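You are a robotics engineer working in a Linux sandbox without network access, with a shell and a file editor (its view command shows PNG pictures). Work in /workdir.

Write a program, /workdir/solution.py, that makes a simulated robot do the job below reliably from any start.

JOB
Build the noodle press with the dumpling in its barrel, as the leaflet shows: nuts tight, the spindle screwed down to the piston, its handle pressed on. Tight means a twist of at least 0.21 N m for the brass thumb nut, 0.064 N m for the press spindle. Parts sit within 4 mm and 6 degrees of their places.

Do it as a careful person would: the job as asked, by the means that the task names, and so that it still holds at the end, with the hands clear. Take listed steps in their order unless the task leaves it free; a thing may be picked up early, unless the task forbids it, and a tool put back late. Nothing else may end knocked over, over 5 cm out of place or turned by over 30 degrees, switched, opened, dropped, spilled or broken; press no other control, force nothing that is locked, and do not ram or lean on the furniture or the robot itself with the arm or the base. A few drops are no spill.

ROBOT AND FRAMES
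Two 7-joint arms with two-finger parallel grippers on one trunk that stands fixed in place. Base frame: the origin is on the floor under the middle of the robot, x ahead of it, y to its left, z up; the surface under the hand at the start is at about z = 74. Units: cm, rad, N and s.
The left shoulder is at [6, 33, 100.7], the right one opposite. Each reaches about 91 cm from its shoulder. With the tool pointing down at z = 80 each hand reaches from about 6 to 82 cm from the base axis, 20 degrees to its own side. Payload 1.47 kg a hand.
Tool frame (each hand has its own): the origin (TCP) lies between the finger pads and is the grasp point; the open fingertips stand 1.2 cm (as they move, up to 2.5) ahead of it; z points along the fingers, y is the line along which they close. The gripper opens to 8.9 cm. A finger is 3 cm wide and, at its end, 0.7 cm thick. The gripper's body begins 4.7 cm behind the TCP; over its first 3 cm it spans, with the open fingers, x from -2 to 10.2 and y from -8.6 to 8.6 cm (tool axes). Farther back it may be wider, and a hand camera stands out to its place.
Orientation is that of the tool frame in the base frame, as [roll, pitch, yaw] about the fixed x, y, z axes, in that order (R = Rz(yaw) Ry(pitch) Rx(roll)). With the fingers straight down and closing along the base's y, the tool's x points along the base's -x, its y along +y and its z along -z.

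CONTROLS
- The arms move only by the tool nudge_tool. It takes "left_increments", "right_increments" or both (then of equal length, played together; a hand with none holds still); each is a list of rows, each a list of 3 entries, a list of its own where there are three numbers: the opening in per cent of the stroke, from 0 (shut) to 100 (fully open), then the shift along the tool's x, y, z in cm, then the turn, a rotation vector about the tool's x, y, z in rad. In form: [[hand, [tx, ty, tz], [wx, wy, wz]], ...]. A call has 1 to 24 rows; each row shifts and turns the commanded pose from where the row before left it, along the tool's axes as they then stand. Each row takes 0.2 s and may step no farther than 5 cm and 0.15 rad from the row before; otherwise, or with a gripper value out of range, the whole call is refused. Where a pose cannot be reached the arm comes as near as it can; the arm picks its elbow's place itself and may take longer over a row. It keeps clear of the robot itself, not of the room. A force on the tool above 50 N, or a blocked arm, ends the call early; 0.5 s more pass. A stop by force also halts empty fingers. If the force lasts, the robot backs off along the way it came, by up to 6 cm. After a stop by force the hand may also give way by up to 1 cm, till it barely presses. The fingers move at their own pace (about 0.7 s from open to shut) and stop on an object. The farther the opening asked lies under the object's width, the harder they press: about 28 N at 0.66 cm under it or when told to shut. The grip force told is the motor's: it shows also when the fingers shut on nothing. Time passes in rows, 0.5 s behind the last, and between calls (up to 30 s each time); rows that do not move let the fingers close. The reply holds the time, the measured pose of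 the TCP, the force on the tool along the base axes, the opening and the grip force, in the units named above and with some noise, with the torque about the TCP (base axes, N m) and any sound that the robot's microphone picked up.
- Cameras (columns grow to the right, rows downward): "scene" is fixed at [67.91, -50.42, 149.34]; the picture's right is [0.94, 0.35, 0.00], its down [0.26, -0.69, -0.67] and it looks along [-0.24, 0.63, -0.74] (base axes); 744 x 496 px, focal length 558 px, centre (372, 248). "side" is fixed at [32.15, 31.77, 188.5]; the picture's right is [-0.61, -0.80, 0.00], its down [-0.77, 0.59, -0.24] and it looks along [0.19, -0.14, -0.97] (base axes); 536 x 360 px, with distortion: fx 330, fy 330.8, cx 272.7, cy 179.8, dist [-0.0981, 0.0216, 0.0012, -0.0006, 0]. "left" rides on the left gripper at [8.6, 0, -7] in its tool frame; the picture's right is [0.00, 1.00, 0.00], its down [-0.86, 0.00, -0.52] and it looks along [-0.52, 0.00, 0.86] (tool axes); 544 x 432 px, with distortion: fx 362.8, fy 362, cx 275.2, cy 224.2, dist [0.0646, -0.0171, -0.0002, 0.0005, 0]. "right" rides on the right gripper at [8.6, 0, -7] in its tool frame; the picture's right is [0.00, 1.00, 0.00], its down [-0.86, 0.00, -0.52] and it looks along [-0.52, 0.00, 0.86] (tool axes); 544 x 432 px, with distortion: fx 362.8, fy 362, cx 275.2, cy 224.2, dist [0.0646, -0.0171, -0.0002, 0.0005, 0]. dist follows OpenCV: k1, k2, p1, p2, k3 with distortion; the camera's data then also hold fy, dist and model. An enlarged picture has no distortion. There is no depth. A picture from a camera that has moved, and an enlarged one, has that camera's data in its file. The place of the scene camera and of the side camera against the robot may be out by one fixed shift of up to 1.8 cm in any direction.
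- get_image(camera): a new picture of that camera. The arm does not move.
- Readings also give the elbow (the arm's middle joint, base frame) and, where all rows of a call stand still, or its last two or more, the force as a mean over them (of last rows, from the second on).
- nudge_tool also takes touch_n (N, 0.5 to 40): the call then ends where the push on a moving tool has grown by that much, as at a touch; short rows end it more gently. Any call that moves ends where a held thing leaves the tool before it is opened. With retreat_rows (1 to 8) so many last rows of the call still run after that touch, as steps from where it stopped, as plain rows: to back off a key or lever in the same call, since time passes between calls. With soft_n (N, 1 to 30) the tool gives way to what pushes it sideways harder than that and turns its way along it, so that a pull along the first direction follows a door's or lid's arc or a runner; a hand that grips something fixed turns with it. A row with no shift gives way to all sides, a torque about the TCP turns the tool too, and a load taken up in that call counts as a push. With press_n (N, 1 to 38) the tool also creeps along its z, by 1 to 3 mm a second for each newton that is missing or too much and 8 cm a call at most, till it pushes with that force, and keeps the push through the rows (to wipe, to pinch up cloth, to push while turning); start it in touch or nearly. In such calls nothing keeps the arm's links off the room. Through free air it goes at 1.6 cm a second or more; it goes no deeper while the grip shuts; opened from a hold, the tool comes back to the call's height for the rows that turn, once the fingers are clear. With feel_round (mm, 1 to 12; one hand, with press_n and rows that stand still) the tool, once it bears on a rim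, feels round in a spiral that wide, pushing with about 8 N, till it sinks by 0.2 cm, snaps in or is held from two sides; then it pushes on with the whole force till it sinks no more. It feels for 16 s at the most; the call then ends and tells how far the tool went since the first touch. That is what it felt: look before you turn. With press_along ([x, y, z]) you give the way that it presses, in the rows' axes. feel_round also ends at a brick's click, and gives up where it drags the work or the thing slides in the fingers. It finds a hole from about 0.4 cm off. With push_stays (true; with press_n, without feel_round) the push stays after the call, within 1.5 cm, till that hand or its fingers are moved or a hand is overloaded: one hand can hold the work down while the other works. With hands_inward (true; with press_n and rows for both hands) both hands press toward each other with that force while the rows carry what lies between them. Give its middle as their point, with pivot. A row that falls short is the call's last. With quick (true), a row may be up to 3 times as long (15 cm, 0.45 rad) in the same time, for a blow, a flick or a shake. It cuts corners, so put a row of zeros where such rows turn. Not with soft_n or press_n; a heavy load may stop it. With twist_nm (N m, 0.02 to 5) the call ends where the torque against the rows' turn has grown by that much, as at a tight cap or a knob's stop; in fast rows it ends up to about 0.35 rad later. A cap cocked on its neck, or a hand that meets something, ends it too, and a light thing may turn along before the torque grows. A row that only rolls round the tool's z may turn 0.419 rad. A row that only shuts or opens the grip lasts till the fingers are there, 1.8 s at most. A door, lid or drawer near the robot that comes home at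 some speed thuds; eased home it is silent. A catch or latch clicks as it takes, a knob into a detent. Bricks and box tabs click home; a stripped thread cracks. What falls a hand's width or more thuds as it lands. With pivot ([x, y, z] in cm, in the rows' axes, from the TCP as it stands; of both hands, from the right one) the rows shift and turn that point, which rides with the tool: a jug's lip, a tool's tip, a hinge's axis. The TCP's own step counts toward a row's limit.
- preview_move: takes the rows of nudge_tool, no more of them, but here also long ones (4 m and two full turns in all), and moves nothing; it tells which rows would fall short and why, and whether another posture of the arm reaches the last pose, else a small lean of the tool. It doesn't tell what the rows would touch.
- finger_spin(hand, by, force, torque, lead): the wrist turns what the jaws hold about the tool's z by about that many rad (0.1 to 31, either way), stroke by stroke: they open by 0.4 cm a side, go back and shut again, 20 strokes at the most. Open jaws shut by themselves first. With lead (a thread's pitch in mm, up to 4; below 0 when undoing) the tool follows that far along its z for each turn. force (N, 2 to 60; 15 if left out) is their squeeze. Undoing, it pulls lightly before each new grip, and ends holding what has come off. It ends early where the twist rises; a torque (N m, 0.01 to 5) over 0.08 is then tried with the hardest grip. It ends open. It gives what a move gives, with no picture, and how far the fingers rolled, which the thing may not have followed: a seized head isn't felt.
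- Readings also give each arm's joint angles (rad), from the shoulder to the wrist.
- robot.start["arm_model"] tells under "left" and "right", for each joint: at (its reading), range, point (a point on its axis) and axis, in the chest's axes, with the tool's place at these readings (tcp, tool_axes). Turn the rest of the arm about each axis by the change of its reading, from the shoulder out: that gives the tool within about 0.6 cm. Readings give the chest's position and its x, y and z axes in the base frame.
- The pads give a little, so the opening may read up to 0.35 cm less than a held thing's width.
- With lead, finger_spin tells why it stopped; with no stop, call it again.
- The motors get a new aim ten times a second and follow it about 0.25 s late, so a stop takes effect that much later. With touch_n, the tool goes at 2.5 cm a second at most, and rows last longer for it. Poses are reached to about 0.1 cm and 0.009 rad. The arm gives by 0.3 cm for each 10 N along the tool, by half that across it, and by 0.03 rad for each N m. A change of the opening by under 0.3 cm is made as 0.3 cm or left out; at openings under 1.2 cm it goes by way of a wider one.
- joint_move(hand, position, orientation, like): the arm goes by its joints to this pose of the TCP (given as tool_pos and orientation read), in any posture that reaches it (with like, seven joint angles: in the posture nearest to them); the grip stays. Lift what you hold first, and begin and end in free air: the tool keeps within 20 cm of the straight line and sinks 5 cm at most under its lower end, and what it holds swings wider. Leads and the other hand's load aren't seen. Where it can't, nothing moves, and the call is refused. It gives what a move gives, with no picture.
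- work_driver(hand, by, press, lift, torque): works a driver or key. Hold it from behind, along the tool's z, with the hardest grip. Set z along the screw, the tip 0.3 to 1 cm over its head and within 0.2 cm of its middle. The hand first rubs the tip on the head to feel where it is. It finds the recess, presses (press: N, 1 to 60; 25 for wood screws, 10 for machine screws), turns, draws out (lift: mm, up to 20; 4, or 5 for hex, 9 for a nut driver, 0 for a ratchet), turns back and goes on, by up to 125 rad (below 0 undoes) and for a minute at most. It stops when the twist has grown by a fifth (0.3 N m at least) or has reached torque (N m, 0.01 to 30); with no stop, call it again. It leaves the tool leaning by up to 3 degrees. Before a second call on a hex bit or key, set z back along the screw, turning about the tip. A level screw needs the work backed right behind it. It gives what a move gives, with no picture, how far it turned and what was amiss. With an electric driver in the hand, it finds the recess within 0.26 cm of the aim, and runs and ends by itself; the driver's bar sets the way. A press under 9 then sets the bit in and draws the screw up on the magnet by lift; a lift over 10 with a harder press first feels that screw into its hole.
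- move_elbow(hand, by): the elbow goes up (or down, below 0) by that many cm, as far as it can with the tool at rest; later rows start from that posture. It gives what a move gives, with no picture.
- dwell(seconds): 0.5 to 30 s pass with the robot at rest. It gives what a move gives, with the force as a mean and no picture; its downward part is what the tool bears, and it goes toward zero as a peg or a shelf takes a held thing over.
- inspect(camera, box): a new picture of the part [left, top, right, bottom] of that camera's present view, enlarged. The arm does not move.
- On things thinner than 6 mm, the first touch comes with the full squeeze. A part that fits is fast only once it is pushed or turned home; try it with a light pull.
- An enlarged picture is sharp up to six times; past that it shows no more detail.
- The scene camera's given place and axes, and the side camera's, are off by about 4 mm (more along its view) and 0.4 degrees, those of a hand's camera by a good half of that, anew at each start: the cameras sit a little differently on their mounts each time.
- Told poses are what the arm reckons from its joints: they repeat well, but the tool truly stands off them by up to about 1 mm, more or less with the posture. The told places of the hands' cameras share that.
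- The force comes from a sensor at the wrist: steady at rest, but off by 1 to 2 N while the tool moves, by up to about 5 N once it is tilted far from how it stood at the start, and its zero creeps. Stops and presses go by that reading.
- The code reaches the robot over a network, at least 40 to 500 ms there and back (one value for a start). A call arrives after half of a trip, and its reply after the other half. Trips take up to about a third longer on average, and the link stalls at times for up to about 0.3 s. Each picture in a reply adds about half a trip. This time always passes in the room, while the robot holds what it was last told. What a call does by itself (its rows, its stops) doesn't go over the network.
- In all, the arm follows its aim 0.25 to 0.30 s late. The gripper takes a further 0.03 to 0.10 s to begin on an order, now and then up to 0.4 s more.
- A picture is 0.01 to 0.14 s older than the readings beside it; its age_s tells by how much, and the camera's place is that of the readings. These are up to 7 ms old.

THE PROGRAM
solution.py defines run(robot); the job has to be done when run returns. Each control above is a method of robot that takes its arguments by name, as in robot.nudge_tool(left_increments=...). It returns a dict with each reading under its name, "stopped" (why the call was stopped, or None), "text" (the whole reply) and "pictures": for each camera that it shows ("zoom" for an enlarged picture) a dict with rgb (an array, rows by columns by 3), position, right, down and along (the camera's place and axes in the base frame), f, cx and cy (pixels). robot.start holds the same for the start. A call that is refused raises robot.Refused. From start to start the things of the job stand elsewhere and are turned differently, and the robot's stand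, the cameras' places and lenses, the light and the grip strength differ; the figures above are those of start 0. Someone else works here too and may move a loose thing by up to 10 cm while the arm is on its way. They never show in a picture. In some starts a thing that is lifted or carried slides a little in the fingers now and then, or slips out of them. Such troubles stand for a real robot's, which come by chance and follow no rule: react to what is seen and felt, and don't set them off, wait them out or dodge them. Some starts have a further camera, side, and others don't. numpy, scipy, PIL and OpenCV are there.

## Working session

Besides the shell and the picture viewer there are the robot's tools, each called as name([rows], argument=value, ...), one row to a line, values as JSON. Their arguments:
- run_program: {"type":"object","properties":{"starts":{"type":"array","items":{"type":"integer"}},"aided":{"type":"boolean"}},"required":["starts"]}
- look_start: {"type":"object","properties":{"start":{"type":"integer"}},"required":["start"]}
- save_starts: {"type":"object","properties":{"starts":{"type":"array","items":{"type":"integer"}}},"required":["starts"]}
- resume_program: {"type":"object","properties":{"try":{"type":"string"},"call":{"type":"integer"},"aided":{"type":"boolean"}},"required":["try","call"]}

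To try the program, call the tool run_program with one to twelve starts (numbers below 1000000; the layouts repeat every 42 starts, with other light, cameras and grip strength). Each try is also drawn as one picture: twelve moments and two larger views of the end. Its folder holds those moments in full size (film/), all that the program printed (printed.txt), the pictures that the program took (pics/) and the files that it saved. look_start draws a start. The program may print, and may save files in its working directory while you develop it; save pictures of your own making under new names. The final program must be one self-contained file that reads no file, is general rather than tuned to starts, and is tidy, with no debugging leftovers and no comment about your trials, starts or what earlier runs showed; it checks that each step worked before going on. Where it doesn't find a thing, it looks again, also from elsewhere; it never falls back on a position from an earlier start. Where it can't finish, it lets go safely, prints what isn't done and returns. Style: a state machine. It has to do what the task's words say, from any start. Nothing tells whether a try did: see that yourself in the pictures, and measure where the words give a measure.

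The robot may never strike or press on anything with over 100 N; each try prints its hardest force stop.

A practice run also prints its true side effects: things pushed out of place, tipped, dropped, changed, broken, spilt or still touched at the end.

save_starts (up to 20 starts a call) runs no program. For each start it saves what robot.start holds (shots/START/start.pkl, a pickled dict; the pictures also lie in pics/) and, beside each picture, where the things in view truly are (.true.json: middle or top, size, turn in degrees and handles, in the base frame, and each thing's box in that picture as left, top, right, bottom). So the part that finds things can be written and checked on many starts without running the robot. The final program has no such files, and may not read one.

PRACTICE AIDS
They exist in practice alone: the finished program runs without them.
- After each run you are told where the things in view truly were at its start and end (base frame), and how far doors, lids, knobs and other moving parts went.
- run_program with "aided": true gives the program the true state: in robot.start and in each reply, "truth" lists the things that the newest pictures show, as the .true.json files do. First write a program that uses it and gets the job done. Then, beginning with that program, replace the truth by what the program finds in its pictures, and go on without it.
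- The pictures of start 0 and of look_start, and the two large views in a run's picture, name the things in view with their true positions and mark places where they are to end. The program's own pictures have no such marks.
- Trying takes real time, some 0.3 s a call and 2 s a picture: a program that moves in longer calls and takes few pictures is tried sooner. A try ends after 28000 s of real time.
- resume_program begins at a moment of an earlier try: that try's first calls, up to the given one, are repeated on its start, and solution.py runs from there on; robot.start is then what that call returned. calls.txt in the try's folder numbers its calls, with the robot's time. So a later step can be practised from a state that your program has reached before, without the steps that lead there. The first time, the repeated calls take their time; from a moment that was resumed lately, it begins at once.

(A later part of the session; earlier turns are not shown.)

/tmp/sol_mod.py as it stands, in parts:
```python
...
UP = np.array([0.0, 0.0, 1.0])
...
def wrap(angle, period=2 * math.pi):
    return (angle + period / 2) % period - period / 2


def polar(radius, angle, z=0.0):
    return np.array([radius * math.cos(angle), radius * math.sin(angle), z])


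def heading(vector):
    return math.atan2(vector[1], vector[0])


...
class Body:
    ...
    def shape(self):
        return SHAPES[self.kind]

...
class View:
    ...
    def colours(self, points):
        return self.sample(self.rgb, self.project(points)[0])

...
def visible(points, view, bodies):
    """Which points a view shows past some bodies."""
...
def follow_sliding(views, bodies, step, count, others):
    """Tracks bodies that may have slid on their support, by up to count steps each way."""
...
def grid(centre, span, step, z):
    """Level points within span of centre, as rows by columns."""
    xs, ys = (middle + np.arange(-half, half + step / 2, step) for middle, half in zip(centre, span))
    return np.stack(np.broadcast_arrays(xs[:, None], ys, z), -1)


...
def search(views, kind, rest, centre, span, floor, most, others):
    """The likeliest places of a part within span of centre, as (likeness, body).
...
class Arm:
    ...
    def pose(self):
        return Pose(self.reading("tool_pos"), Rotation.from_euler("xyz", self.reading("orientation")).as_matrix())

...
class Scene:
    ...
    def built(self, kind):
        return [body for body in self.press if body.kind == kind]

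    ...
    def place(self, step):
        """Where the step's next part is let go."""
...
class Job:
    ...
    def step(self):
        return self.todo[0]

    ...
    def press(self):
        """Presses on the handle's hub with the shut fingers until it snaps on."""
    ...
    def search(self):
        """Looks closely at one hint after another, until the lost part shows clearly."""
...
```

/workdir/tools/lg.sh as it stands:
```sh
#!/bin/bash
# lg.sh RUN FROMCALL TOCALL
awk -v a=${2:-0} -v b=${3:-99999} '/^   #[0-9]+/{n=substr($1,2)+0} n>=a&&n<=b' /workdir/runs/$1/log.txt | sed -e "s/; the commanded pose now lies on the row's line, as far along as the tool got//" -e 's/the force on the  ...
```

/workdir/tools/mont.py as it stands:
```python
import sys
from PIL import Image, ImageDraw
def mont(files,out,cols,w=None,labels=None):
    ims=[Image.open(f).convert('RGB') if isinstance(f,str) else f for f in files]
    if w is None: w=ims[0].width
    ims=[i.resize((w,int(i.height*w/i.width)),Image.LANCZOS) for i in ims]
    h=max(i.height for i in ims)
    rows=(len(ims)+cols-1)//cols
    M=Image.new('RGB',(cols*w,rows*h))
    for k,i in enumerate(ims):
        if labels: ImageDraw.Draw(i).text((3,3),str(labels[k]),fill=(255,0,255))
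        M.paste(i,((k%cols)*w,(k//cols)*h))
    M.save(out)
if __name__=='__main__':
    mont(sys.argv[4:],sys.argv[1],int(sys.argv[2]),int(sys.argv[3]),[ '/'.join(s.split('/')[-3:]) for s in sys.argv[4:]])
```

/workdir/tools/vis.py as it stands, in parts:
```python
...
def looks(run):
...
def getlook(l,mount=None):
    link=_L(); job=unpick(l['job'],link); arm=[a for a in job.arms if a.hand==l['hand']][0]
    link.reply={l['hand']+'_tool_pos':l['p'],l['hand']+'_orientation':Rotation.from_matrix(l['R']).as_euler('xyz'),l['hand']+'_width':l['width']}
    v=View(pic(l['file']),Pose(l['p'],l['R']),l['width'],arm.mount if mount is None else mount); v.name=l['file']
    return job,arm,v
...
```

View /tmp/o.png

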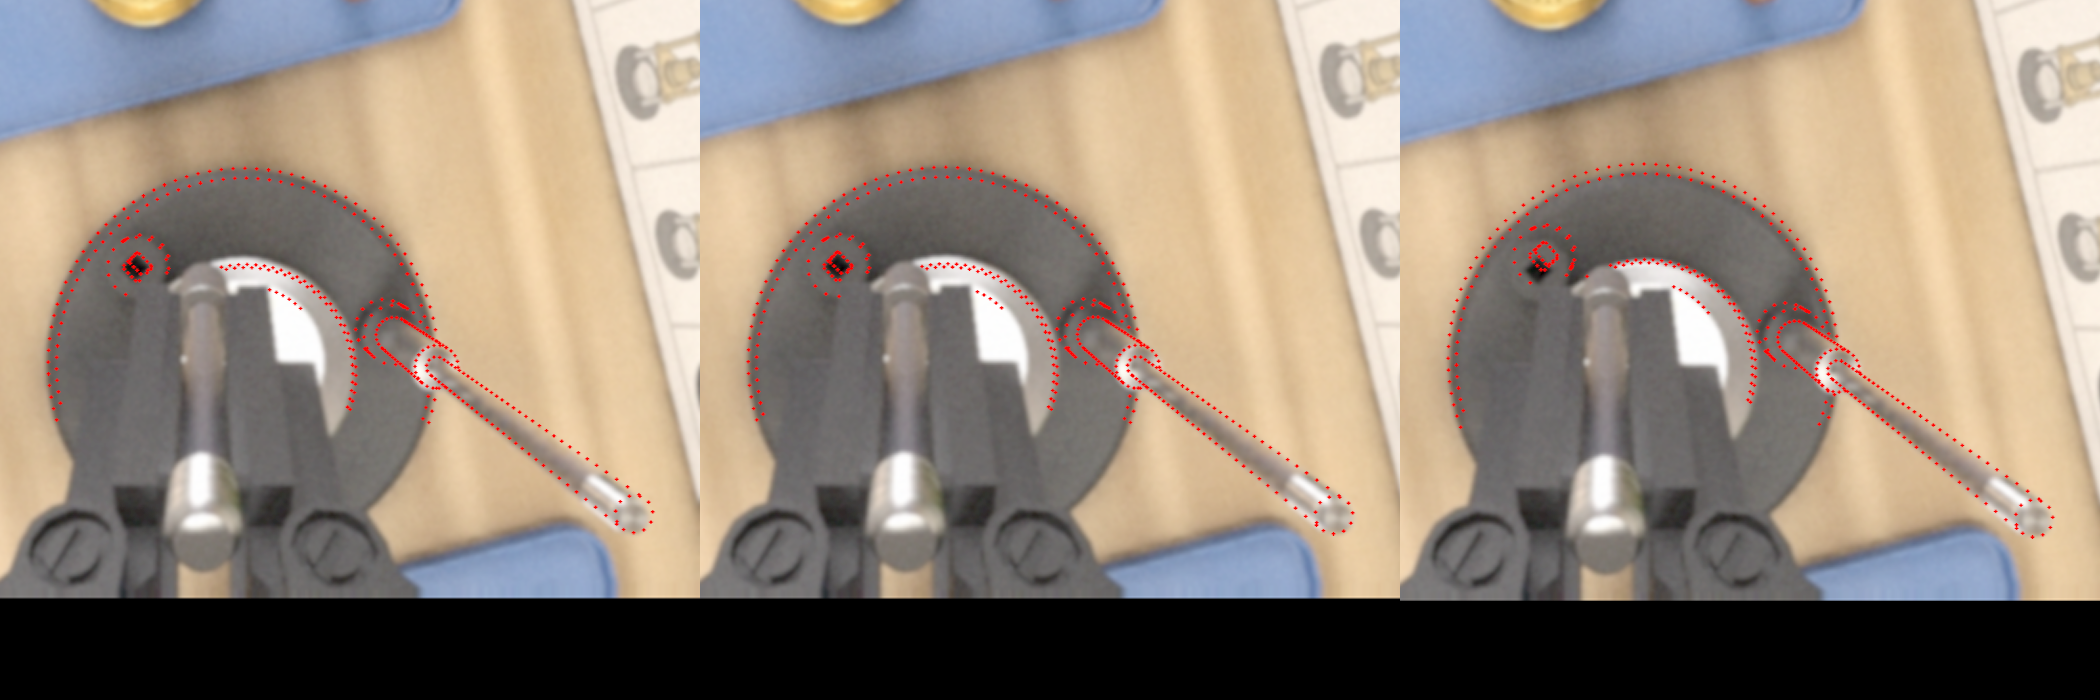

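```bash
cd /workdir; export PYTHONPATH=tools:$PYTHONPATH; cat > tools/sock.py <<'E'
from vis import *
def dark(v,c,yaw,others):
    g=grid(c,(0.9,0.9),0.04,c[2]); sh=visible(g.reshape(-1,3),v,others).reshape(g.shape[:2])
    t=np.log(v.colours(g).sum(-1)+15).astype(np.float32)
    a=cv2.GaussianBlur(t,(0,0),5); i=np.unravel_index(a.argmin(),a.shape)
    if sh.mean()<0.9: return None
    return g[i]-c, float(np.median(t)-a[i])
out=[]
for run in sys.argv[1:]:
    try: L=looks(run)
    except Exception as e: print(run,e); continue
    for n,l in L.items():
        if l['state']!='ALIGN': continue
        job,arm,v=getlook(l)
        if job.step.kind!='leg': continue
        sc=job.scene; start=[b.pose for b in sc.press]; res=[]
        for mode in range(2):
            for b,p in zip(sc.press,start): b.pose=p
            B=[b for b in sc.press if b.kind!='dish' or mode==0]
            s=follow_sliding([v],B,0.2,5,sc.bodies)
            pl=sc.place(job.step); c=pl(1.7*UP)
            d=dark(v,c,pl.yaw,[b for b in sc.bodies if b.kind!='foot'])
            if d is None: break
            fw=polar(1,heading(c-v.camera.p)); sd=np.cross(UP,fw)
            res+=[s,d[0]@fw,d[0]@sd,d[1],wrap(sc.press[0].pose.yaw-start[0].yaw)*57.3]
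        if len(res)==10: print(run,n,len(sc.built('leg')),*np.round(res,3),flush=True)
E
ls runs | grep -E "^0(47|52|53|55|57|58)_" > /tmp/rl; (head -36 /tmp/rl | xargs python3 tools/sock.py > /tmp/s1.txt 2>&1 &); tail -n +37 /tmp/rl | xargs python3 tools/sock.py > /tmp/s2.txt 2>&1; sleep 20; cat /tmp/s1.txt /tmp/s2.txt | grep -v "^0.._start[0-9]* [0-9]" | head; python3 - <<'E'
import numpy as np
R=[l.split() for f in('/tmp/s1.txt','/tmp/s2.txt') for l in open(f) if len(l.split())==13]
A=np.array([r[2:] for r in R],float); print(len(A))
for m,o in(('with',1),('without',6)):
    X=A[:,o:o+5]; med=np.median(X,0); e=np.hypot(X[:,1]-med[1],X[:,2]-med[2])
    print(m,med,X.std(0).round(3),np.percentile(e,[50,90,97,100]).round(3), np.percentile(X[:,0],[0,1,5]), np.percentile(X[:,3],[0,1,5]))
    for k in np.argsort(-e)[:6]: print('   ',R[k])
E
```

```text
194
with [0.747  0.028  0.016  1.4585 0.012 ] [0.073 0.142 0.083 0.388 0.242] [0.12  0.206 0.25  1.304] [0.      0.60665 0.65995] [0.028   0.62845 0.77595]
    ['057_start139', '113', '1', '0.0', '-1.224', '-0.348', '0.028', '0.0', '0.0', '-1.224', '-0.348', '0.028', '0.0']
    ['057_start134', '77', '1', '0.676', '-0.26', '0.015', '1.205', '0.039', '0.633', '-0.225', '0.034', '1.205', '-0.002']
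    ['053_start110', '98', '2', '0.76', '0.206', '0.226', '0.823', '-0.079', '0.735', '0.24', '0.206', '0.826', '-0.066']
    ['055_start124', '134', '2', '0.679', '-0.241', '-0.02', '1.83', '-0.319', '0.608', '-0.008', '-0.027', '1.827', '0.033']
    ['055_start120', '78', '1', '0.783', '-0.067', '-0.218', '0.895', '0.074', '0.693', '-0.068', '-0.218', '0.895', '0.065']
    ['047_start86', '57', '0', '0.814', '-0.165', '0.176', '1.076', '0.102', '0.754', '-0.165', '0.176', '1.075', '0.1']
without [0.6845 0.0275 0.0145 1.46   0.002 ] [0.075 0.141 0.08  0.388 0.23 ] [0.115 0.21  0.251 1.303] [0.      0.5392  0.59065] [0.028   0.63217 0.7763 ]
    ['057_start139', '113', '1', '0.0', '-1.224', '-0.348', '0.028', '0.0', '0.0', '-1.224', '-0.348', '0.028', '0.0']
    ['053_start110', '98', '2', '0.76', '0.206', '0.226', '0.823', '-0.079', '0.735', '0.24', '0.206', '0.826', '-0.066']
    ['055_start128', '57', '0', '0.82', '-0.156', '0.185', '0.897', '-0.052', '0.76', '-0.207', '0.168', '0.896', '-0.012']
    ['057_start134', '77', '1', '0.676', '-0.26', '0.015', '1.205', '0.039', '0.633', '-0.225', '0.034', '1.205', '-0.002']
    ['047_start88', '97', '2', '0.738', '0.224', '0.134', '0.633', '-0.136', '0.72', '0.259', '0.116', '0.638', '-0.088']
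    ['055_start120', '78', '1', '0.783', '-0.067', '-0.218', '0.895', '0.074', '0.693', '-0.068', '-0.218', '0.895', '0.065']
```

```bash
cd /workdir; bash tools/lg.sh 057_start139 78 120 | cut -c1-170 | grep -v "track leg.*like 0.[0-3]" | head -70; echo; bash tools/lg.sh 057_start133 80 100 | cut -c1-170 | head -40; python3 - <<'E'
import re,glob,collections,numpy as np
D=collections.defaultdict(list)
for f in glob.glob('/workdir/runs/05[2357]_*/log.txt')+glob.glob('/workdir/runs/047_*/log.txt'):
    st=None
    for l in open(f):
        if l[0].isupper() and ' call ' in l: st=tuple(l.split()[:2])
        m=re.search(r'track foot.* d\[(.*?)\] r\[(.*?)\].*like (\S+)',l)
        if m: D[st].append((float(m[3]),np.hypot(*map(float,m[1].split()[:2])),abs(float(m[2].split()[2])),f.split('/')[3]))
for k,v in D.items():
    A=np.array([x[:3] for x in v]); print(k,len(v),'like',np.sort(A[:,0])[:4],np.median(A[:,0]),'d',np.sort(A[:,1])[-3:].round(2),'r',np.sort(A[:,2])[-3:])
E
```

```text
 #78 [195.6] L nudge 22 {touch_n: 7} p[51.61 30.62 94.65] f[0. 0.1 -1.7] t[-0.03 -0.01 -0.01] w0.8 g28.4 q[-0.1 2.22 1.43] 
 track leg d[-0.05 0.05 0.02] r[-0.03 0.25 -0.] -> [51.58 30.92 78.07] yaw 122.9 like 0.64
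 track foot+ d[-0.04 -0.02 -0.] r[0. 0. 0.05] -> [55.54 24.88 74.] yaw 2.6 like 0.74
SEAT leg call 79 t 196 
 #80 [198.0] L nudge 3 {touch_n: 7} p[51.59 30.46 94.27] f[0. -0.2 -1.7] t[0.01 0. -0.01] w0.8 g27.8 q[-0.09 2.23 1.44] 
 #81 [201.9] L nudge 15 {touch_n: 5} p[51.59 30.51 92.74] f[0.3 -0.1 -1.9] t[0.01 0.04 0.] w0.8 g28.4 q[-0.09 2.25 1.45] 
 #82 [205.1] L nudge 15 {touch_n: 4} p[51.64 30.52 92.07] f[-0.2 -0.1 0.1] t[0.02 -0.01 -0.01] w0.8 g27.7 q[-0.09 2.26 1.46] stopped in row 11 : TOUCH
 #83 [207.2] L nudge 6 p[51.67 30.51 92.06] f[-0.2 0.6 3.] t[0.07 0.04 0.06] w0.8 g27.4 q[-0.09 2.24 1.51] 
 gap -0.01
RELEASE leg call 83 t 207 
 #84 [210.1] L nudge 6 p[50.67 28.44 100.26] f[-0.3 0.4 -0.4] t[-0.05 -0.04 -0.03] w5.44 g0.0 q[-0.05 2.12 1.49] 
CHECK leg call 84 t 210 
 #86 [212.7] L nudge 5 p[54.46 29.65 110.01] f[0.2 0.1 0.1] t[-0.02 0.02 -0.01] w5.44 g0.1 q[-0.05 1.69 1.55] 
 track foot+ d[-0.77 0.88 -0.] r[0. 0. -4.45] -> [54.77 25.76 74.] yaw -1.8 like 0.31
 jump foot [-0.77 0.88 -0.] in CHECK (call 87)
 #88 [216.8] L nudge 8 p[58.55 40.37 110.97] f[0.1 0.3 -0.1] t[-0.05 0. 0.] w5.44 g0.0 q[-0.2 1.37 0.69] 
 #90 [221.4] L nudge 15 p[58.35 23.54 110.93] f[0. -0.2 0.] t[0.03 -0.01 0.] w5.44 g0.1 q[0.07 1.37 -0.7] 
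TROUBLE it is not in its place
RECOVER leg call 91 t 221 
SEARCH leg call 91 t 221 
 #92 [223.8] L nudge 1 p[58.34 23.56 110.94] f[0.2 0. 0.1] t[0.01 0.02 0.] w8.84 g0.2 q[0.07 1.38 -0.7] 
 #93 [228.5] L nudge 19 p[54.2 39.35 105.15] f[0.2 -0.1 -0.2] t[0.02 0.03 0.] w8.84 g0.0 q[-0.07 1.87 1.2] 
 #95 [234.0] L nudge 20 p[53.94 24.72 105.25] f[0.6 0.1 0.2] t[0. 0.08 -0.01] w8.84 g0.0 q[-0.11 1.87 -1.19] 
 #97 [238.3] L nudge 14 p[48.22 32.16 103.94] f[0.3 0. 0.1] t[0. 0.03 0.01] w8.84 g0.0 q[0.06 2.55 -0.06] 
 track leg d[0.09 0.02 0.06] r[0.23 -0.36 -0.] -> [53.42 34.67 75.46] yaw -0.0 like 0.67
 track leg d[-0. -0.01 0.01] r[-0.03 0.01 -0.] -> [53.42 34.66 75.47] yaw -0.0 like 0.67
 track leg d[0. -0.02 1.2] r[-0.14 -0.04 -0.] -> [65.19 30.58 75.45] yaw 0.0 like 0.49
 jump leg [0. -0.02 1.2] in SEARCH (call 98)
 track leg d[0.08 0.01 1.45] r[0.2 -0.35 0.] -> [53.42 34.66 75.45] yaw 0.0 like 0.65
 jump leg [0.08 0.01 1.45] in SEARCH (call 98)
 track leg d[0. 0.01 0.01] r[0.04 -0.01 -0.] -> [53.42 34.67 75.46] yaw 0.0 like 0.67
 #99 [243.2] L nudge 1 p[48.23 32.16 103.95] f[0.3 0.1 -0.3] t[-0.01 0.01 0.01] w8.84 g0.1 q[0.06 2.55 -0.06] 
 #100 [246.8] L nudge 13 p[59. 42.1 108.28] f[0.1 0. -0.1] t[-0.01 0. 0.] w8.84 g0.1 q[0.15 1.45 0.77] 
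 #102 [251.3] L nudge 15 p[59.58 27.59 108.35] f[0.3 0.1 -0.1] t[-0.02 0.04 0.] w8.84 g0.1 q[0.38 1.43 -0.68] 
 track leg d[0. 0.01 -0.01] r[0.05 -0.02 0.] -> [53.32 34.64 75.39] yaw 0.0 like 0.56
 track leg d[-0. 0. -0.] r[-0. 0. -0.] -> [53.32 34.64 75.38] yaw 0.0 like 0.55
 track leg d[0.14 -0.11 1.55] r[3.62 3.03 0.01] -> [52.93 35.11 75.55] yaw 0.0 like 0.41
 jump leg [0.14 -0.11 1.55] in SEARCH (call 103)
 track leg d[0.08 -0.09 0.04] r[-0.57 -0.51 0.] -> [53.01 35.02 75.58] yaw 0.0 like 0.43
 track leg d[-0.19 -0.08 1.33] r[0.03 -6.15 0.] -> [54.12 34.6 75.33] yaw 0.0 like 0.42
 jump leg [-0.19 -0.08 1.33] in SEARCH (call 103)
 track leg d[-0.75 0.03 0.19] r[-0.02 5.94 0.06] -> [53.37 34.63 75.52] yaw 0.1 like 0.58
 jump leg [-0.75 0.03 0.19] in SEARCH (call 103)
CHOOSE leg call 103 t 251 
REACH leg call 103 t 251 left lean 0 facing 0->270 
 #104 [255.8] L nudge 1 p[59.57 27.61 108.34] f[0.2 -0.4 -0.3] t[0.05 0.03 0.] w5.44 g0.0 q[0.38 1.43 -0.68] 
 #105 [258.6] L nudge 9 p[53.38 34.65 103.23] f[0.1 -0.3 -0.1] t[0.06 0. 0.] w5.44 g0.1 q[0.26 1.87 -0.04] 
 track leg d[0.05 -0.03 0.] r[0. 0. 0.] -> [53.37 34.61 75.4] yaw 0.0 like 0.65
 #107 [260.8] L nudge 3 p[53.32 34.64 100.25] f[0.5 0. -0.2] t[0. 0.07 0.] w5.44 g0.0 q[0.26 1.95 -0.04] 
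 track leg d[-0.03 0.04 0.] r[0. 0. 0.] -> [53.35 34.65 75.4] yaw 0.0 like 0.63
GRASP leg call 108 t 261 
 #109 [266.2] L nudge 19 {touch_n: 7} p[53.38 34.61 91.67] f[0. -0.3 0.] t[0.05 0. 0.] w5.44 g0.1 q[0.25 2.11 -0.01] 
 #110 [267.8] L nudge 1 p[53.38 34.61 91.69] f[0.3 -0.2 0.] t[0.04 0.03 -0.01] w0.8 g28.2 q[0.25 2.11 -0.01] 
 #111 [269.7] L nudge 5 p[53.36 34.64 95.18] f[0.2 0.1 -2.] t[-0.01 0.04 0.] w0.8 g27.8 q[0.25 2.05 -0.02] 
ALIGN leg call 111 t 270 
 #112 [272.1] L nudge 7 p[51.41 32.12 99.01] f[0.7 0.2 -1.9] t[-0.01 0.1 0.] w0.8 g28.0 q[0.27 2.05 0.5] 
 track leg d[0.04 0.06 -0.] r[0.11 -0.46 -0.] -> [51.38 32.15 82.72] yaw 28.0 like 0.58
 track foot+ d[0. 0. 0.] r[0. 0. 0.] -> [54.77 25.76 74.] yaw -1.8 like 0.00
FIND_PRESS leg call 113 t 272 
 #114 [276.6] L nudge 12 p[45.33 27.08 110.39] f[0.8 0.4 -1.4] t[-0.01 0.2 -0.02] w0.76 g27.7 q[0.13 2.59 -0.14] 
 #116 [281.1] L nudge 14 p[61.03 33.58 110.45] f[-0.1 0.1 -1.8] t[-0.04 0.01 -0.01] w0.76 g27.5 q[0.53 1.47 1.03] 
 #118 [286.3] L nudge 18 p[58.44 16.47 110.42] f[0.3 0.4 -1.9] t[-0.04 0.05 -0.01] w0.76 g27.7 q[0.52 1.48 -0.9] 
 track foot+ d[3.34 3.46 -0.] r[0. 0. 13.1] -> [58.11 29.22 74.] yaw 11.3 like 0.63
 jump foot [3.34 3.46 -0.] in FIND_PRESS (call 119)
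 track foot+ d[0. -0. -0.] r[0. 0. 0.01] -> [58.11 29.22 74.] yaw 11.3 like 0.65
 track foot+ d[-0. -0. -0.] r[0. 0. 0.] -> [58.11 29.22 74.] yaw 11.3 like 0.65
TROUBLE the press has been moved
RECOVER leg call 119 t 286 
ALIGN leg call 119 t 286 
 #120 [294.3] L nudge 17 p[53.39 34.69 98.99] f[0.3 -0.1 -1.9] t[0.02 0.04 0.] w0.76 g28.1 q[0.3 1.97 0.69] 

 #80 [170.0] L nudge 14 {touch_n: 7} p[47.56 26.43 94.58] f[0.1 -0.3 -1.4] t[0.05 0.01 0.01] w0.77 g28.0 q[-0.15 2.46 -0.81] 
 track leg d[-0. 0.07 -0.03] r[-0.14 -0.22 0.] -> [47.77 26.19 78.02] yaw 29.8 like 0.63
 track foot+ d[0.02 0.02 -0.] r[0. 0. 0.02] -> [51.37 19.96 74.] yaw -0.1 like 0.76
SEAT leg call 81 t 170 
 #82 [171.8] L nudge 3 {touch_n: 7} p[47.64 26.42 94.33] f[0. 0.3 -1.8] t[-0.04 -0.01 0.] w0.77 g28.0 q[-0.15 2.46 -0.82] 
 #83 [175.6] L nudge 16 {touch_n: 5} p[47.5 26.45 92.75] f[0.3 -0.1 -1.4] t[0.01 0.03 0.01] w0.77 g27.5 q[-0.15 2.49 -0.83] 
 #84 [178.7] L nudge 15 {touch_n: 4} p[47.53 26.4 92.02] f[-0.2 -0.3 0.2] t[0.03 0.02 0.02] w0.77 g27.8 q[-0.15 2.5 -0.84] stopped in row 13 : TOUCH
 #85 [180.5] L nudge 6 p[47.55 26.48 92.03] f[-0.2 -1. 3.6] t[-0.09 -0.04 0.03] w0.77 g27.9 q[-0.14 2.5 -0.79] 
 gap -0.02
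RELEASE leg call 85 t 180 
 #86 [183.5] L nudge 6 p[45.86 28.06 100.21] f[0.1 0. -0.3] t[-0.01 0.01 0.01] w5.5 g0.0 q[-0.14 2.4 -0.74] 
CHECK leg call 86 t 184 
 #88 [185.3] L nudge 5 p[48.23 27.31 109.63] f[0.3 -0.2 -0.3] t[0. 0.01 0.01] w5.5 g0.0 q[-0.28 2.25 -0.99] 
 track foot+ d[-1.28 0.81 -0.] r[0. 0. 1.59] -> [50.09 20.77 74.] yaw 1.5 like 0.40
 jump foot [-1.28 0.81 -0.] in CHECK (call 89)
 track leg d[0. 0. 0.] r[0. 0. 0.] -> [46.33 26.91 75.5] yaw 121.5 like 0.00
 #90 [190.5] L nudge 18 p[54.58 34.19 110.96] f[-0.2 0.1 0.3] t[0. -0.02 0.] w5.5 g0.0 q[0.02 1.59 0.7] 
 #92 [194.3] L nudge 15 p[52.02 17.46 110.99] f[0.1 0.1 0.1] t[-0.01 0.02 0.01] w5.5 g0.0 q[0.2 1.59 -0.7] 
 track leg d[0.67 0.05 1.37] r[-16.53 4.37 0.35] -> [47. 26.96 76.87] yaw 121.8 like 0.35
 jump leg [0.67 0.05 1.37] in CHECK (call 93)
TROUBLE it is not in its place
RECOVER leg call 93 t 194 
SEARCH leg call 93 t 194 
 #94 [195.9] L nudge 1 p[52.02 17.49 110.99] f[0.1 0.1 0.3] t[-0.01 0.03 0.] w8.9 g0.0 q[0.2 1.59 -0.7] 
 #95 [200.3] L nudge 19 p[50.05 33.78 105.16] f[0. 0. 0.2] t[0. 0. 0.01] w8.9 g0.1 q[0.16 2.04 1.15] 
 #97 [205.0] L nudge 20 p[47.86 19.21 105.19] f[0.2 -0.3 0.] t[0.06 0.03 0.] w8.9 g0.1 q[-0.04 2.02 -1.17] 
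 #99 [208.6] L nudge 14 p[43.21 27.4 104.04] f[0.4 -0.3 0.] t[0. 0.04 0.04] w8.9 g0.1 q[0.17 2.66 -0.15] 
 track leg d[0.07 -0.29 1.21] r[-0.27 2.08 0.03] -> [47.34 29.13 76.61] yaw 0.0 like 0.36
 jump leg [0.07 -0.29 1.21] in SEARCH (call 100)
 track leg d[-0. -0.01 0.01] r[-0.06 0.01 -0.] -> [47.34 29.12 76.63] yaw 0.0 like 0.38
 track leg d[0. 0. 0.] r[0. 0. 0.] -> [59.24 43. 74.4] yaw 0.0 like 0.00
 track leg d[-0.09 0.38 1.32] r[-8.22 5.77 -0.11] -> [46.85 28.05 76.72] yaw -0.1 like 0.63
 jump leg [-0.09 0.38 1.32] in SEARCH (call 100)
 track leg d[-0. 0. 0.] r[0.02 0.01 0.] -> [46.85 28.05 76.72] yaw -0.1 like 0.65
 track leg d[0. 0. 0.] r[0. 0. 0.] -> [61.98 41.65 74.4] yaw 0.0 like 0.00
 track leg d[0.25 0.1 1.] r[-8.7 17.99 -0.13] -> [60.44 40.99 75.4] yaw -0.1 like 0.33
 jump leg [0.25 0.1 1.] in SEARCH (call 100)
 track leg d[0.01 0.01 -0.03] r[0.26 0.05 -0.] -> [60.45 41. 75.37] yaw -0.1 like 0.34
 track leg d[0.37 -0.38 0.87] r[-18.13 6.36 0.32] -> [46.7 26.53 76.37] yaw 121.8 like 0.30
 jump leg [0.37 -0.38 0.87] in SEARCH (call 100)
('ALIGN', 'dish') 120 like [0.54 0.57 0.57 0.57] 0.68 d [0.12 0.12 0.12] r [0.68 0.69 1.  ]
('CHECK', 'dish') 60 like [0.7  0.71 0.71 0.71] 0.765 d [0.05 0.06 0.07] r [0.3  0.3  0.33]
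('ALIGN', 'leg') 323 like [0.   0.58 0.6  0.61] 0.74 d [0.36 0.38 0.41] r [0.86 0.88 1.08]
('CHECK', 'leg') 176 like [0.31 0.4  0.52 0.57] 0.7 d [0.76 1.17 1.51] r [1.59 4.45 4.86]
('ALIGN', 'plate') 55 like [0.52 0.55 0.57 0.57] 0.63 d [0.25 0.33 0.39] r [0.4  0.44 0.45]
('CHECK', 'plate') 55 like [0.71 0.71 0.72 0.72] 0.75 d [0.09 0.09 0.12] r [0.37 0.39 0.42]
('ALIGN', 'cup') 110 like [0.57 0.58 0.59 0.6 ] 0.705 d [0.09 0.1  0.13] r [0.64 0.83 0.9 ]
('CHECK', 'cup') 55 like [0.64 0.66 0.66 0.67] 0.71 d [0.06 0.09 0.11] r [0.33 0.37 0.58]
('ALIGN', 'barrel') 110 like [0.61 0.62 0.63 0.63] 0.705 d [0.28 0.32 0.39] r [0.92 0.93 1.17]
('CHECK', 'barrel') 55 like [0.67 0.68 0.68 0.69] 0.72 d [0.06 0.06 0.06] r [0.45 0.66 0.86]
('ALIGN', 'dumpling') 112 like [0.62 0.66 0.66 0.66] 0.72 d [0.17 0.25 0.28] r [0.57 0.6  0.77]
('CHECK', 'dumpling') 56 like [0.68 0.69 0.69 0.69] 0.74 d [0.07 0.08 0.1 ] r [0.34 0.34 0.39]
('ALIGN', 'piston') 110 like [0.64 0.65 0.66 0.67] 0.73 d [0.13 0.17 0.32] r [0.64 0.68 0.79]
('CHECK', 'piston') 55 like [0.65 0.68 0.68 0.68] 0.72 d [0.06 0.06 0.1 ] r [0.22 0.27 0.28]
('ALIGN', 'sleeve') 235 like [0.6  0.62 0.62 0.63] 0.72 d [0.3  0.32 0.34] r [0.98 0.99 1.01]
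('CHECK', 'sleeve') 165 like [0.63 0.64 0.64 0.64] 0.72 d [0.09 0.09 0.1 ] r [0.72 0.73 0.96]
('ALIGN', 'yoke') 56 like [0.56 0.57 0.59 0.6 ] 0.65 d [0.26 0.29 0.34] r [0.65 0.68 1.19]
('CHECK', 'yoke') 55 like [0.63 0.66 0.67 0.67] 0.7 d [0.07 0.09 0.1 ] r [0.37 0.39 0.58]
('ALIGN', 'nut') 261 like [0.6  0.63 0.63 0.64] 0.71 d [0.19 0.24 0.25] r [0.97 1.06 1.08]
('CHECK', 'nut') 163 like [0.62 0.63 0.64 0.65] 0.69 d [0.08 0.09 0.09] r [0.54 0.54 0.72]
('SCREW', 'nut') 163 like [0.57 0.59 0.59 0.6 ] 0.69 d [0.29 0.33 0.39] r [0.64 0.8  0.8 ]
('ALIGN', 'spindle') 98 like [0.51 0.54 0.59 0.59] 0.66 d [0.23 0.25 0.26] r [0.56 0.63 0.82]
('CHECK', 'spindle') 54 like [0.55 0.62 0.63 0.63] 0.685 d [0.08 0.1  0.1 ] r [0.34 0.42 0.57]
('SCREW', 'spindle') 54 like [0.62 0.62 0.62 0.62] 0.66 d [0.22 0.23 0.33] r [0.47 0.52 0.57]
('ALIGN', 'handle') 55 like [0.51 0.52 0.54 0.55] 0.59 d [0.16 0.16 0.25] r [0.47 0.57 0.66]
('CHECK', 'handle') 70 like [0.53 0.57 0.57 0.57] 0.61 d [0.11 0.12 0.14] r [0.54 0.66 0.81]
('FIND_PRESS', 'leg') 3 like [0.63 0.65 0.65] 0.65 d [0.   0.   4.81] r [0.00e+00 1.00e-02 1.31e+01]
```

```bash
cd /workdir; python3 - <<'E'
import json,glob,numpy as np
np.set_printoptions(suppress=True,precision=2,linewidth=200)
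rows=[]
for f in sorted(glob.glob('runs/058_*/exp.txt')):
    for l in open(f):
        r=json.loads(l); S=r['S']
        if any(s is None for s in S): continue
        mv=[max(np.abs(np.array(a[1][:2])-b[1][:2]).max(),abs(a[1][3]-b[1][3])/8) for a,b in zip(S,S[1:])]
        ev=sum(mv)>0.25
        last=S[0][-1]
        rel=[(t[3]-S[0][1][3]+15)%30-15 for t in S[0][3:6]]
        rows.append((ev,r['k'],np.hypot(*last[:2]),last[2],np.hypot(*last[3:5]),abs(last[5]),abs(rel[-1])))
        if ev: print(f[5:17],r['k'],r['v'],r['tags'],np.array(mv),r.get('d'),r.get('r'),last[:6],rel)
A=np.array(rows,float); print(len(A),A[:,0].sum()); print(A[A[:,0]==1].mean(0),A[A[:,0]==0].mean(0)); print(A[A[:,1]==0][:,0])
E
```

```text
058_start120 11 1 scGgcdo [1. 0. 0. 0. 0. 0.] [-0.04, -0.01, 0.0] [0.2, 0.4, 0.0] [-0.2, 0.4, -0.2, -0.08, 0.0, 0.03] [0.0, 0.0, -1.0]
058_start122 0 0 scddo [0.12 0.7  0.   0.  ] None None [0.2, -0.7, 3.1, -0.12, -0.09, 0.0] [-1.0, -1.0, -1.0]
058_start122 1 1 scGgcdo [0.7 0.7 0.  0.  0.  0. ] [0.03, 0.02, 0.0] [-0.0, -0.1, -0.4] [-0.2, 0.1, 0.3, 0.02, -0.12, -0.02] [0.0, 0.0, 0.0]
058_start122 4 0 scdddo [0.5 1.2 0.4 0.  0. ] [-0.02, -0.02, 0.0] [-0.3, 0.1, 2.3] [-0.3, -0.1, 0.7, 0.0, -0.06, -0.01] [-1.0, 0.0, 2.0]
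058_start122 14 0 scdddddo [0.3 0.3 0.4 0.4 0.6 0.  0. ] [0.02, 0.02, 0.0] [-0.3, -0.1, 0.9] [-0.8, -0.1, 0.2, -0.01, -0.11, -0.07] [0.0, 0.0, 2.0]
058_start123 18 0 scdddo [1.2 0.2 1.4 0.  0. ] [-0.07, 0.03, 0.0] [-0.1, 0.0, -0.4] [0.0, 0.6, 0.3, -0.1, -0.02, 0.03] [-1.0, -1.0, -2.0]
058_start132 13 1 scGgcdo [0.9 0.  0.  0.  0.  0. ] [0.04, 0.06, 0.0] [0.1, 0.0, -0.7] [0.1, -0.1, 0.0, 0.04, 0.02, 0.0] [-1.0, 0.0, 0.0]
058_start134 6 0 scdddo [0.6 0.8 1.3 0.  0. ] [-0.01, 0.02, 0.0] [-0.3, -0.0, 0.8] [0.1, 1.1, 1.1, -0.14, -0.05, 0.0] [-1.0, -1.0, 2.0]
058_start134 12 0 scdo [0.25 0.12 0.  ] [0.01, -0.02, 0.0] [-0.2, -0.2, -1.2] [0.5, 0.3, 0.7, 0.0, -0.06, 0.0] [0.0, 0.0, 1.0]
058_start136 8 0 scddddddowwwwww [0.   0.3  0.3  0.38 0.2  1.3  1.3  1.5  0.8  1.1  0.8  0.7  1.2  0.  ] [0.04, 0.0, 0.0] [0.2, 0.2, 1.9] [0.5, -0.3, 0.3, 0.08, 0.11, -0.04] [-1.0, -1.0, 1.0]
058_start137 7 1 scGgggcdo [0.38 0.9  0.3  0.3  0.   0.   0.   0.  ] [0.02, 0.03, 0.0] [-0.2, -0.1, -0.2] [1.0, 0.3, -0.4, 0.08, 0.02, 0.02] [-1.0, -1.0, 0.0]
058_start138 5 1 scGgcdo [0.9 0.1 0.  0.  0.  0. ] [0.03, -0.01, 0.0] [-0.4, 0.2, 0.4] [0.1, 1.4, -0.2, 0.05, 0.04, 0.01] [0.0, -1.0, 0.0]
058_start140 24 0 scddddddow [0.12 1.12 0.3  1.   0.38 1.   0.5  0.62 0.  ] [0.01, 0.03, 0.0] [0.5, -0.6, 1.3] [0.7, 0.5, 0.8, -0.1, 0.07, 0.0] [-1.0, -1.0, 2.0]
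058_start142 7 1 scddddddo [0.12 1.5  1.5  1.   0.9  0.4  0.   0.  ] [-0.03, 0.09, 0.0] [0.0, 0.2, 1.6] [0.8, 0.1, 1.1, -0.13, 0.05, -0.02] [-1.0, -1.0, 1.0]
130 14.0
[1.   9.29 0.69 0.56 0.1  0.02 1.07] [0.   6.79 0.76 0.48 0.09 0.01 0.97]
[0. 0. 1. 0. 0. 0. 0. 0. 0. 0. 0.]
```

```bash
cd /workdir; grep -h "long seat" runs/04[1-9]*/printed.txt runs/05*/printed.txt | awk '{print $3}' | sort | uniq -c; cat tools/seats.py; cat tools/ed.py; cat src/a_geometry.py | sed -n 1,110p
```

```text
      9 barrel
     33 cup
     21 handle
     15 leg
      9 nut
     12 piston
      1 plate
      9 sleeve
     10 spindle
      1 yoke
import glob,re,os,collections,sys,numpy as np
for r in sys.argv[1:]:
  T=collections.defaultdict(list)
  for d in sorted(glob.glob(f'/workdir/runs/{r}_*')):
    st=['']; n=0
    for l in open(d+'/log.txt'):
        if re.match(r'^[A-Z_]+ ',l) and not l.startswith('TROUBLE'):
            if st[0]=='SEAT': T[st[1]].append(n)
            st=l.split(); n=0
        if st[0]=='SEAT' and re.search(r"nudge \d+ \{'touch_n': 7\}",l): n+=1
  print(r,' | '.join(f"{k} {len(v)}: {sorted(x for x in v if x>1)}" for k,v in T.items()))
s=path=None
def edit(p):
    global s,path
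    if path: save()
    path='/workdir/src/'+p; s=open(path).read()
def save(): open(path,'w').write(s)
def rep(a,b):
    global s
    assert s.count(a)==1,(s.count(a),a)
    s=s.replace(a,b)
def between(a,b,new):
    global s
    assert s.count(a)==1,(s.count(a),a)
    i=s.index(a); j=s.index(b,i); s=s[:i]+new+s[j:]
"""Builds the noodle press from the parts on the two trays, in the leaflet's order.

Parts are found by fitting their drawn shapes to the edges in the hand cameras' pictures.
Lengths are in cm, angles in rad, forces in N and twists in N m.
"""
import contextlib
import copy
import enum
import functools
import itertools
import math
import operator
import re
from dataclasses import dataclass, replace

import cv2
import numpy as np
from scipy.spatial.transform import Rotation

# ---------------------------------------------------------------------------- geometry

UP = np.array([0.0, 0.0, 1.0])
THIRD = 2 * math.pi / 3
rad = math.radians
norm = np.linalg.norm
first = operator.itemgetter(0)


def rot(vector):
    return Rotation.from_rotvec(vector).as_matrix()


def rotvec(matrix):
    return Rotation.from_matrix(matrix).as_rotvec()


def wrap(angle, period=2 * math.pi):
    return (angle + period / 2) % period - period / 2


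def polar(radius, angle, z=0.0):
    return np.array([radius * math.cos(angle), radius * math.sin(angle), z])


def heading(vector):
    return math.atan2(vector[1], vector[0])


class Pose:
    """A place p and a turn R; `a @ b` chains two poses and `a(points)` maps points."""

    def __init__(self, p=(0, 0, 0), R=None):
        self.p = np.array(p, float)
        self.R = np.eye(3) if R is None else R

    def __matmul__(self, other):
        return Pose(self.p + self.R @ other.p, self.R @ other.R)

    def __call__(self, points):
        return np.asarray(points) @ self.R.T + self.p

    def __add__(self, shift):
        return Pose(self.p + shift, self.R)

    def local(self, points):
        return (np.asarray(points) - self.p) @ self.R

    def inverse(self):
        return Pose(-self.R.T @ self.p, self.R.T)

    @property
    def yaw(self):
        return math.atan2(self.R[1, 0] - self.R[0, 1], self.R[0, 0] + self.R[1, 1])

    @property
    def tilt(self):
        return math.acos(min(1.0, max(-1.0, self.R[2, 2])))


def upright(p=(0, 0, 0), yaw=0.0):
    return Pose(p, rot(yaw * UP))


def tool_axes(facing, lean=0.0, roll=0.0):
    """Fingers down, the camera on the side `facing`, then leant that way and rolled sideways."""
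    return rot(facing * UP) @ rot([roll, 0, 0]) @ rot([0, -lean, 0]) @ np.diag([1.0, -1, -1])


class Prism:
    """A convex polygon, grown by a radius that changes with height: (z, radius) pairs."""

    def __init__(self, profile, corners=((0, 0),), pose=None, hole=False):
        self.z, self.r = np.array(profile, float).T
        self.corners = np.array(corners, float)[:, :2]
        self.pose = pose or Pose()
        self.hole = hole

    def distance(self, points):
        """Roughly the distance of points from the surface, below zero inside."""
        points = self.pose.local(points)
        x, y, z = points[..., 0], points[..., 1], points[..., 2]
        if len(self.corners) == 1:
            across = np.hypot(x - self.corners[0, 0], y - self.corners[0, 1])
        else:
            across, inside = np.inf, len(self.corners) > 2
            for a, b in zip(self.corners, np.roll(self.corners, -1, 0)):
                (ex, ey), dx, dy = b - a, x - a[0], y - a[1]
                t = np.clip((dx * ex + dy * ey) / (ex * ex + ey * ey), 0, 1)
                across = np.minimum(across, np.hypot(dx - t * ex, dy - t * ey))
                inside = inside & (ex * dy > ey * dx)
```

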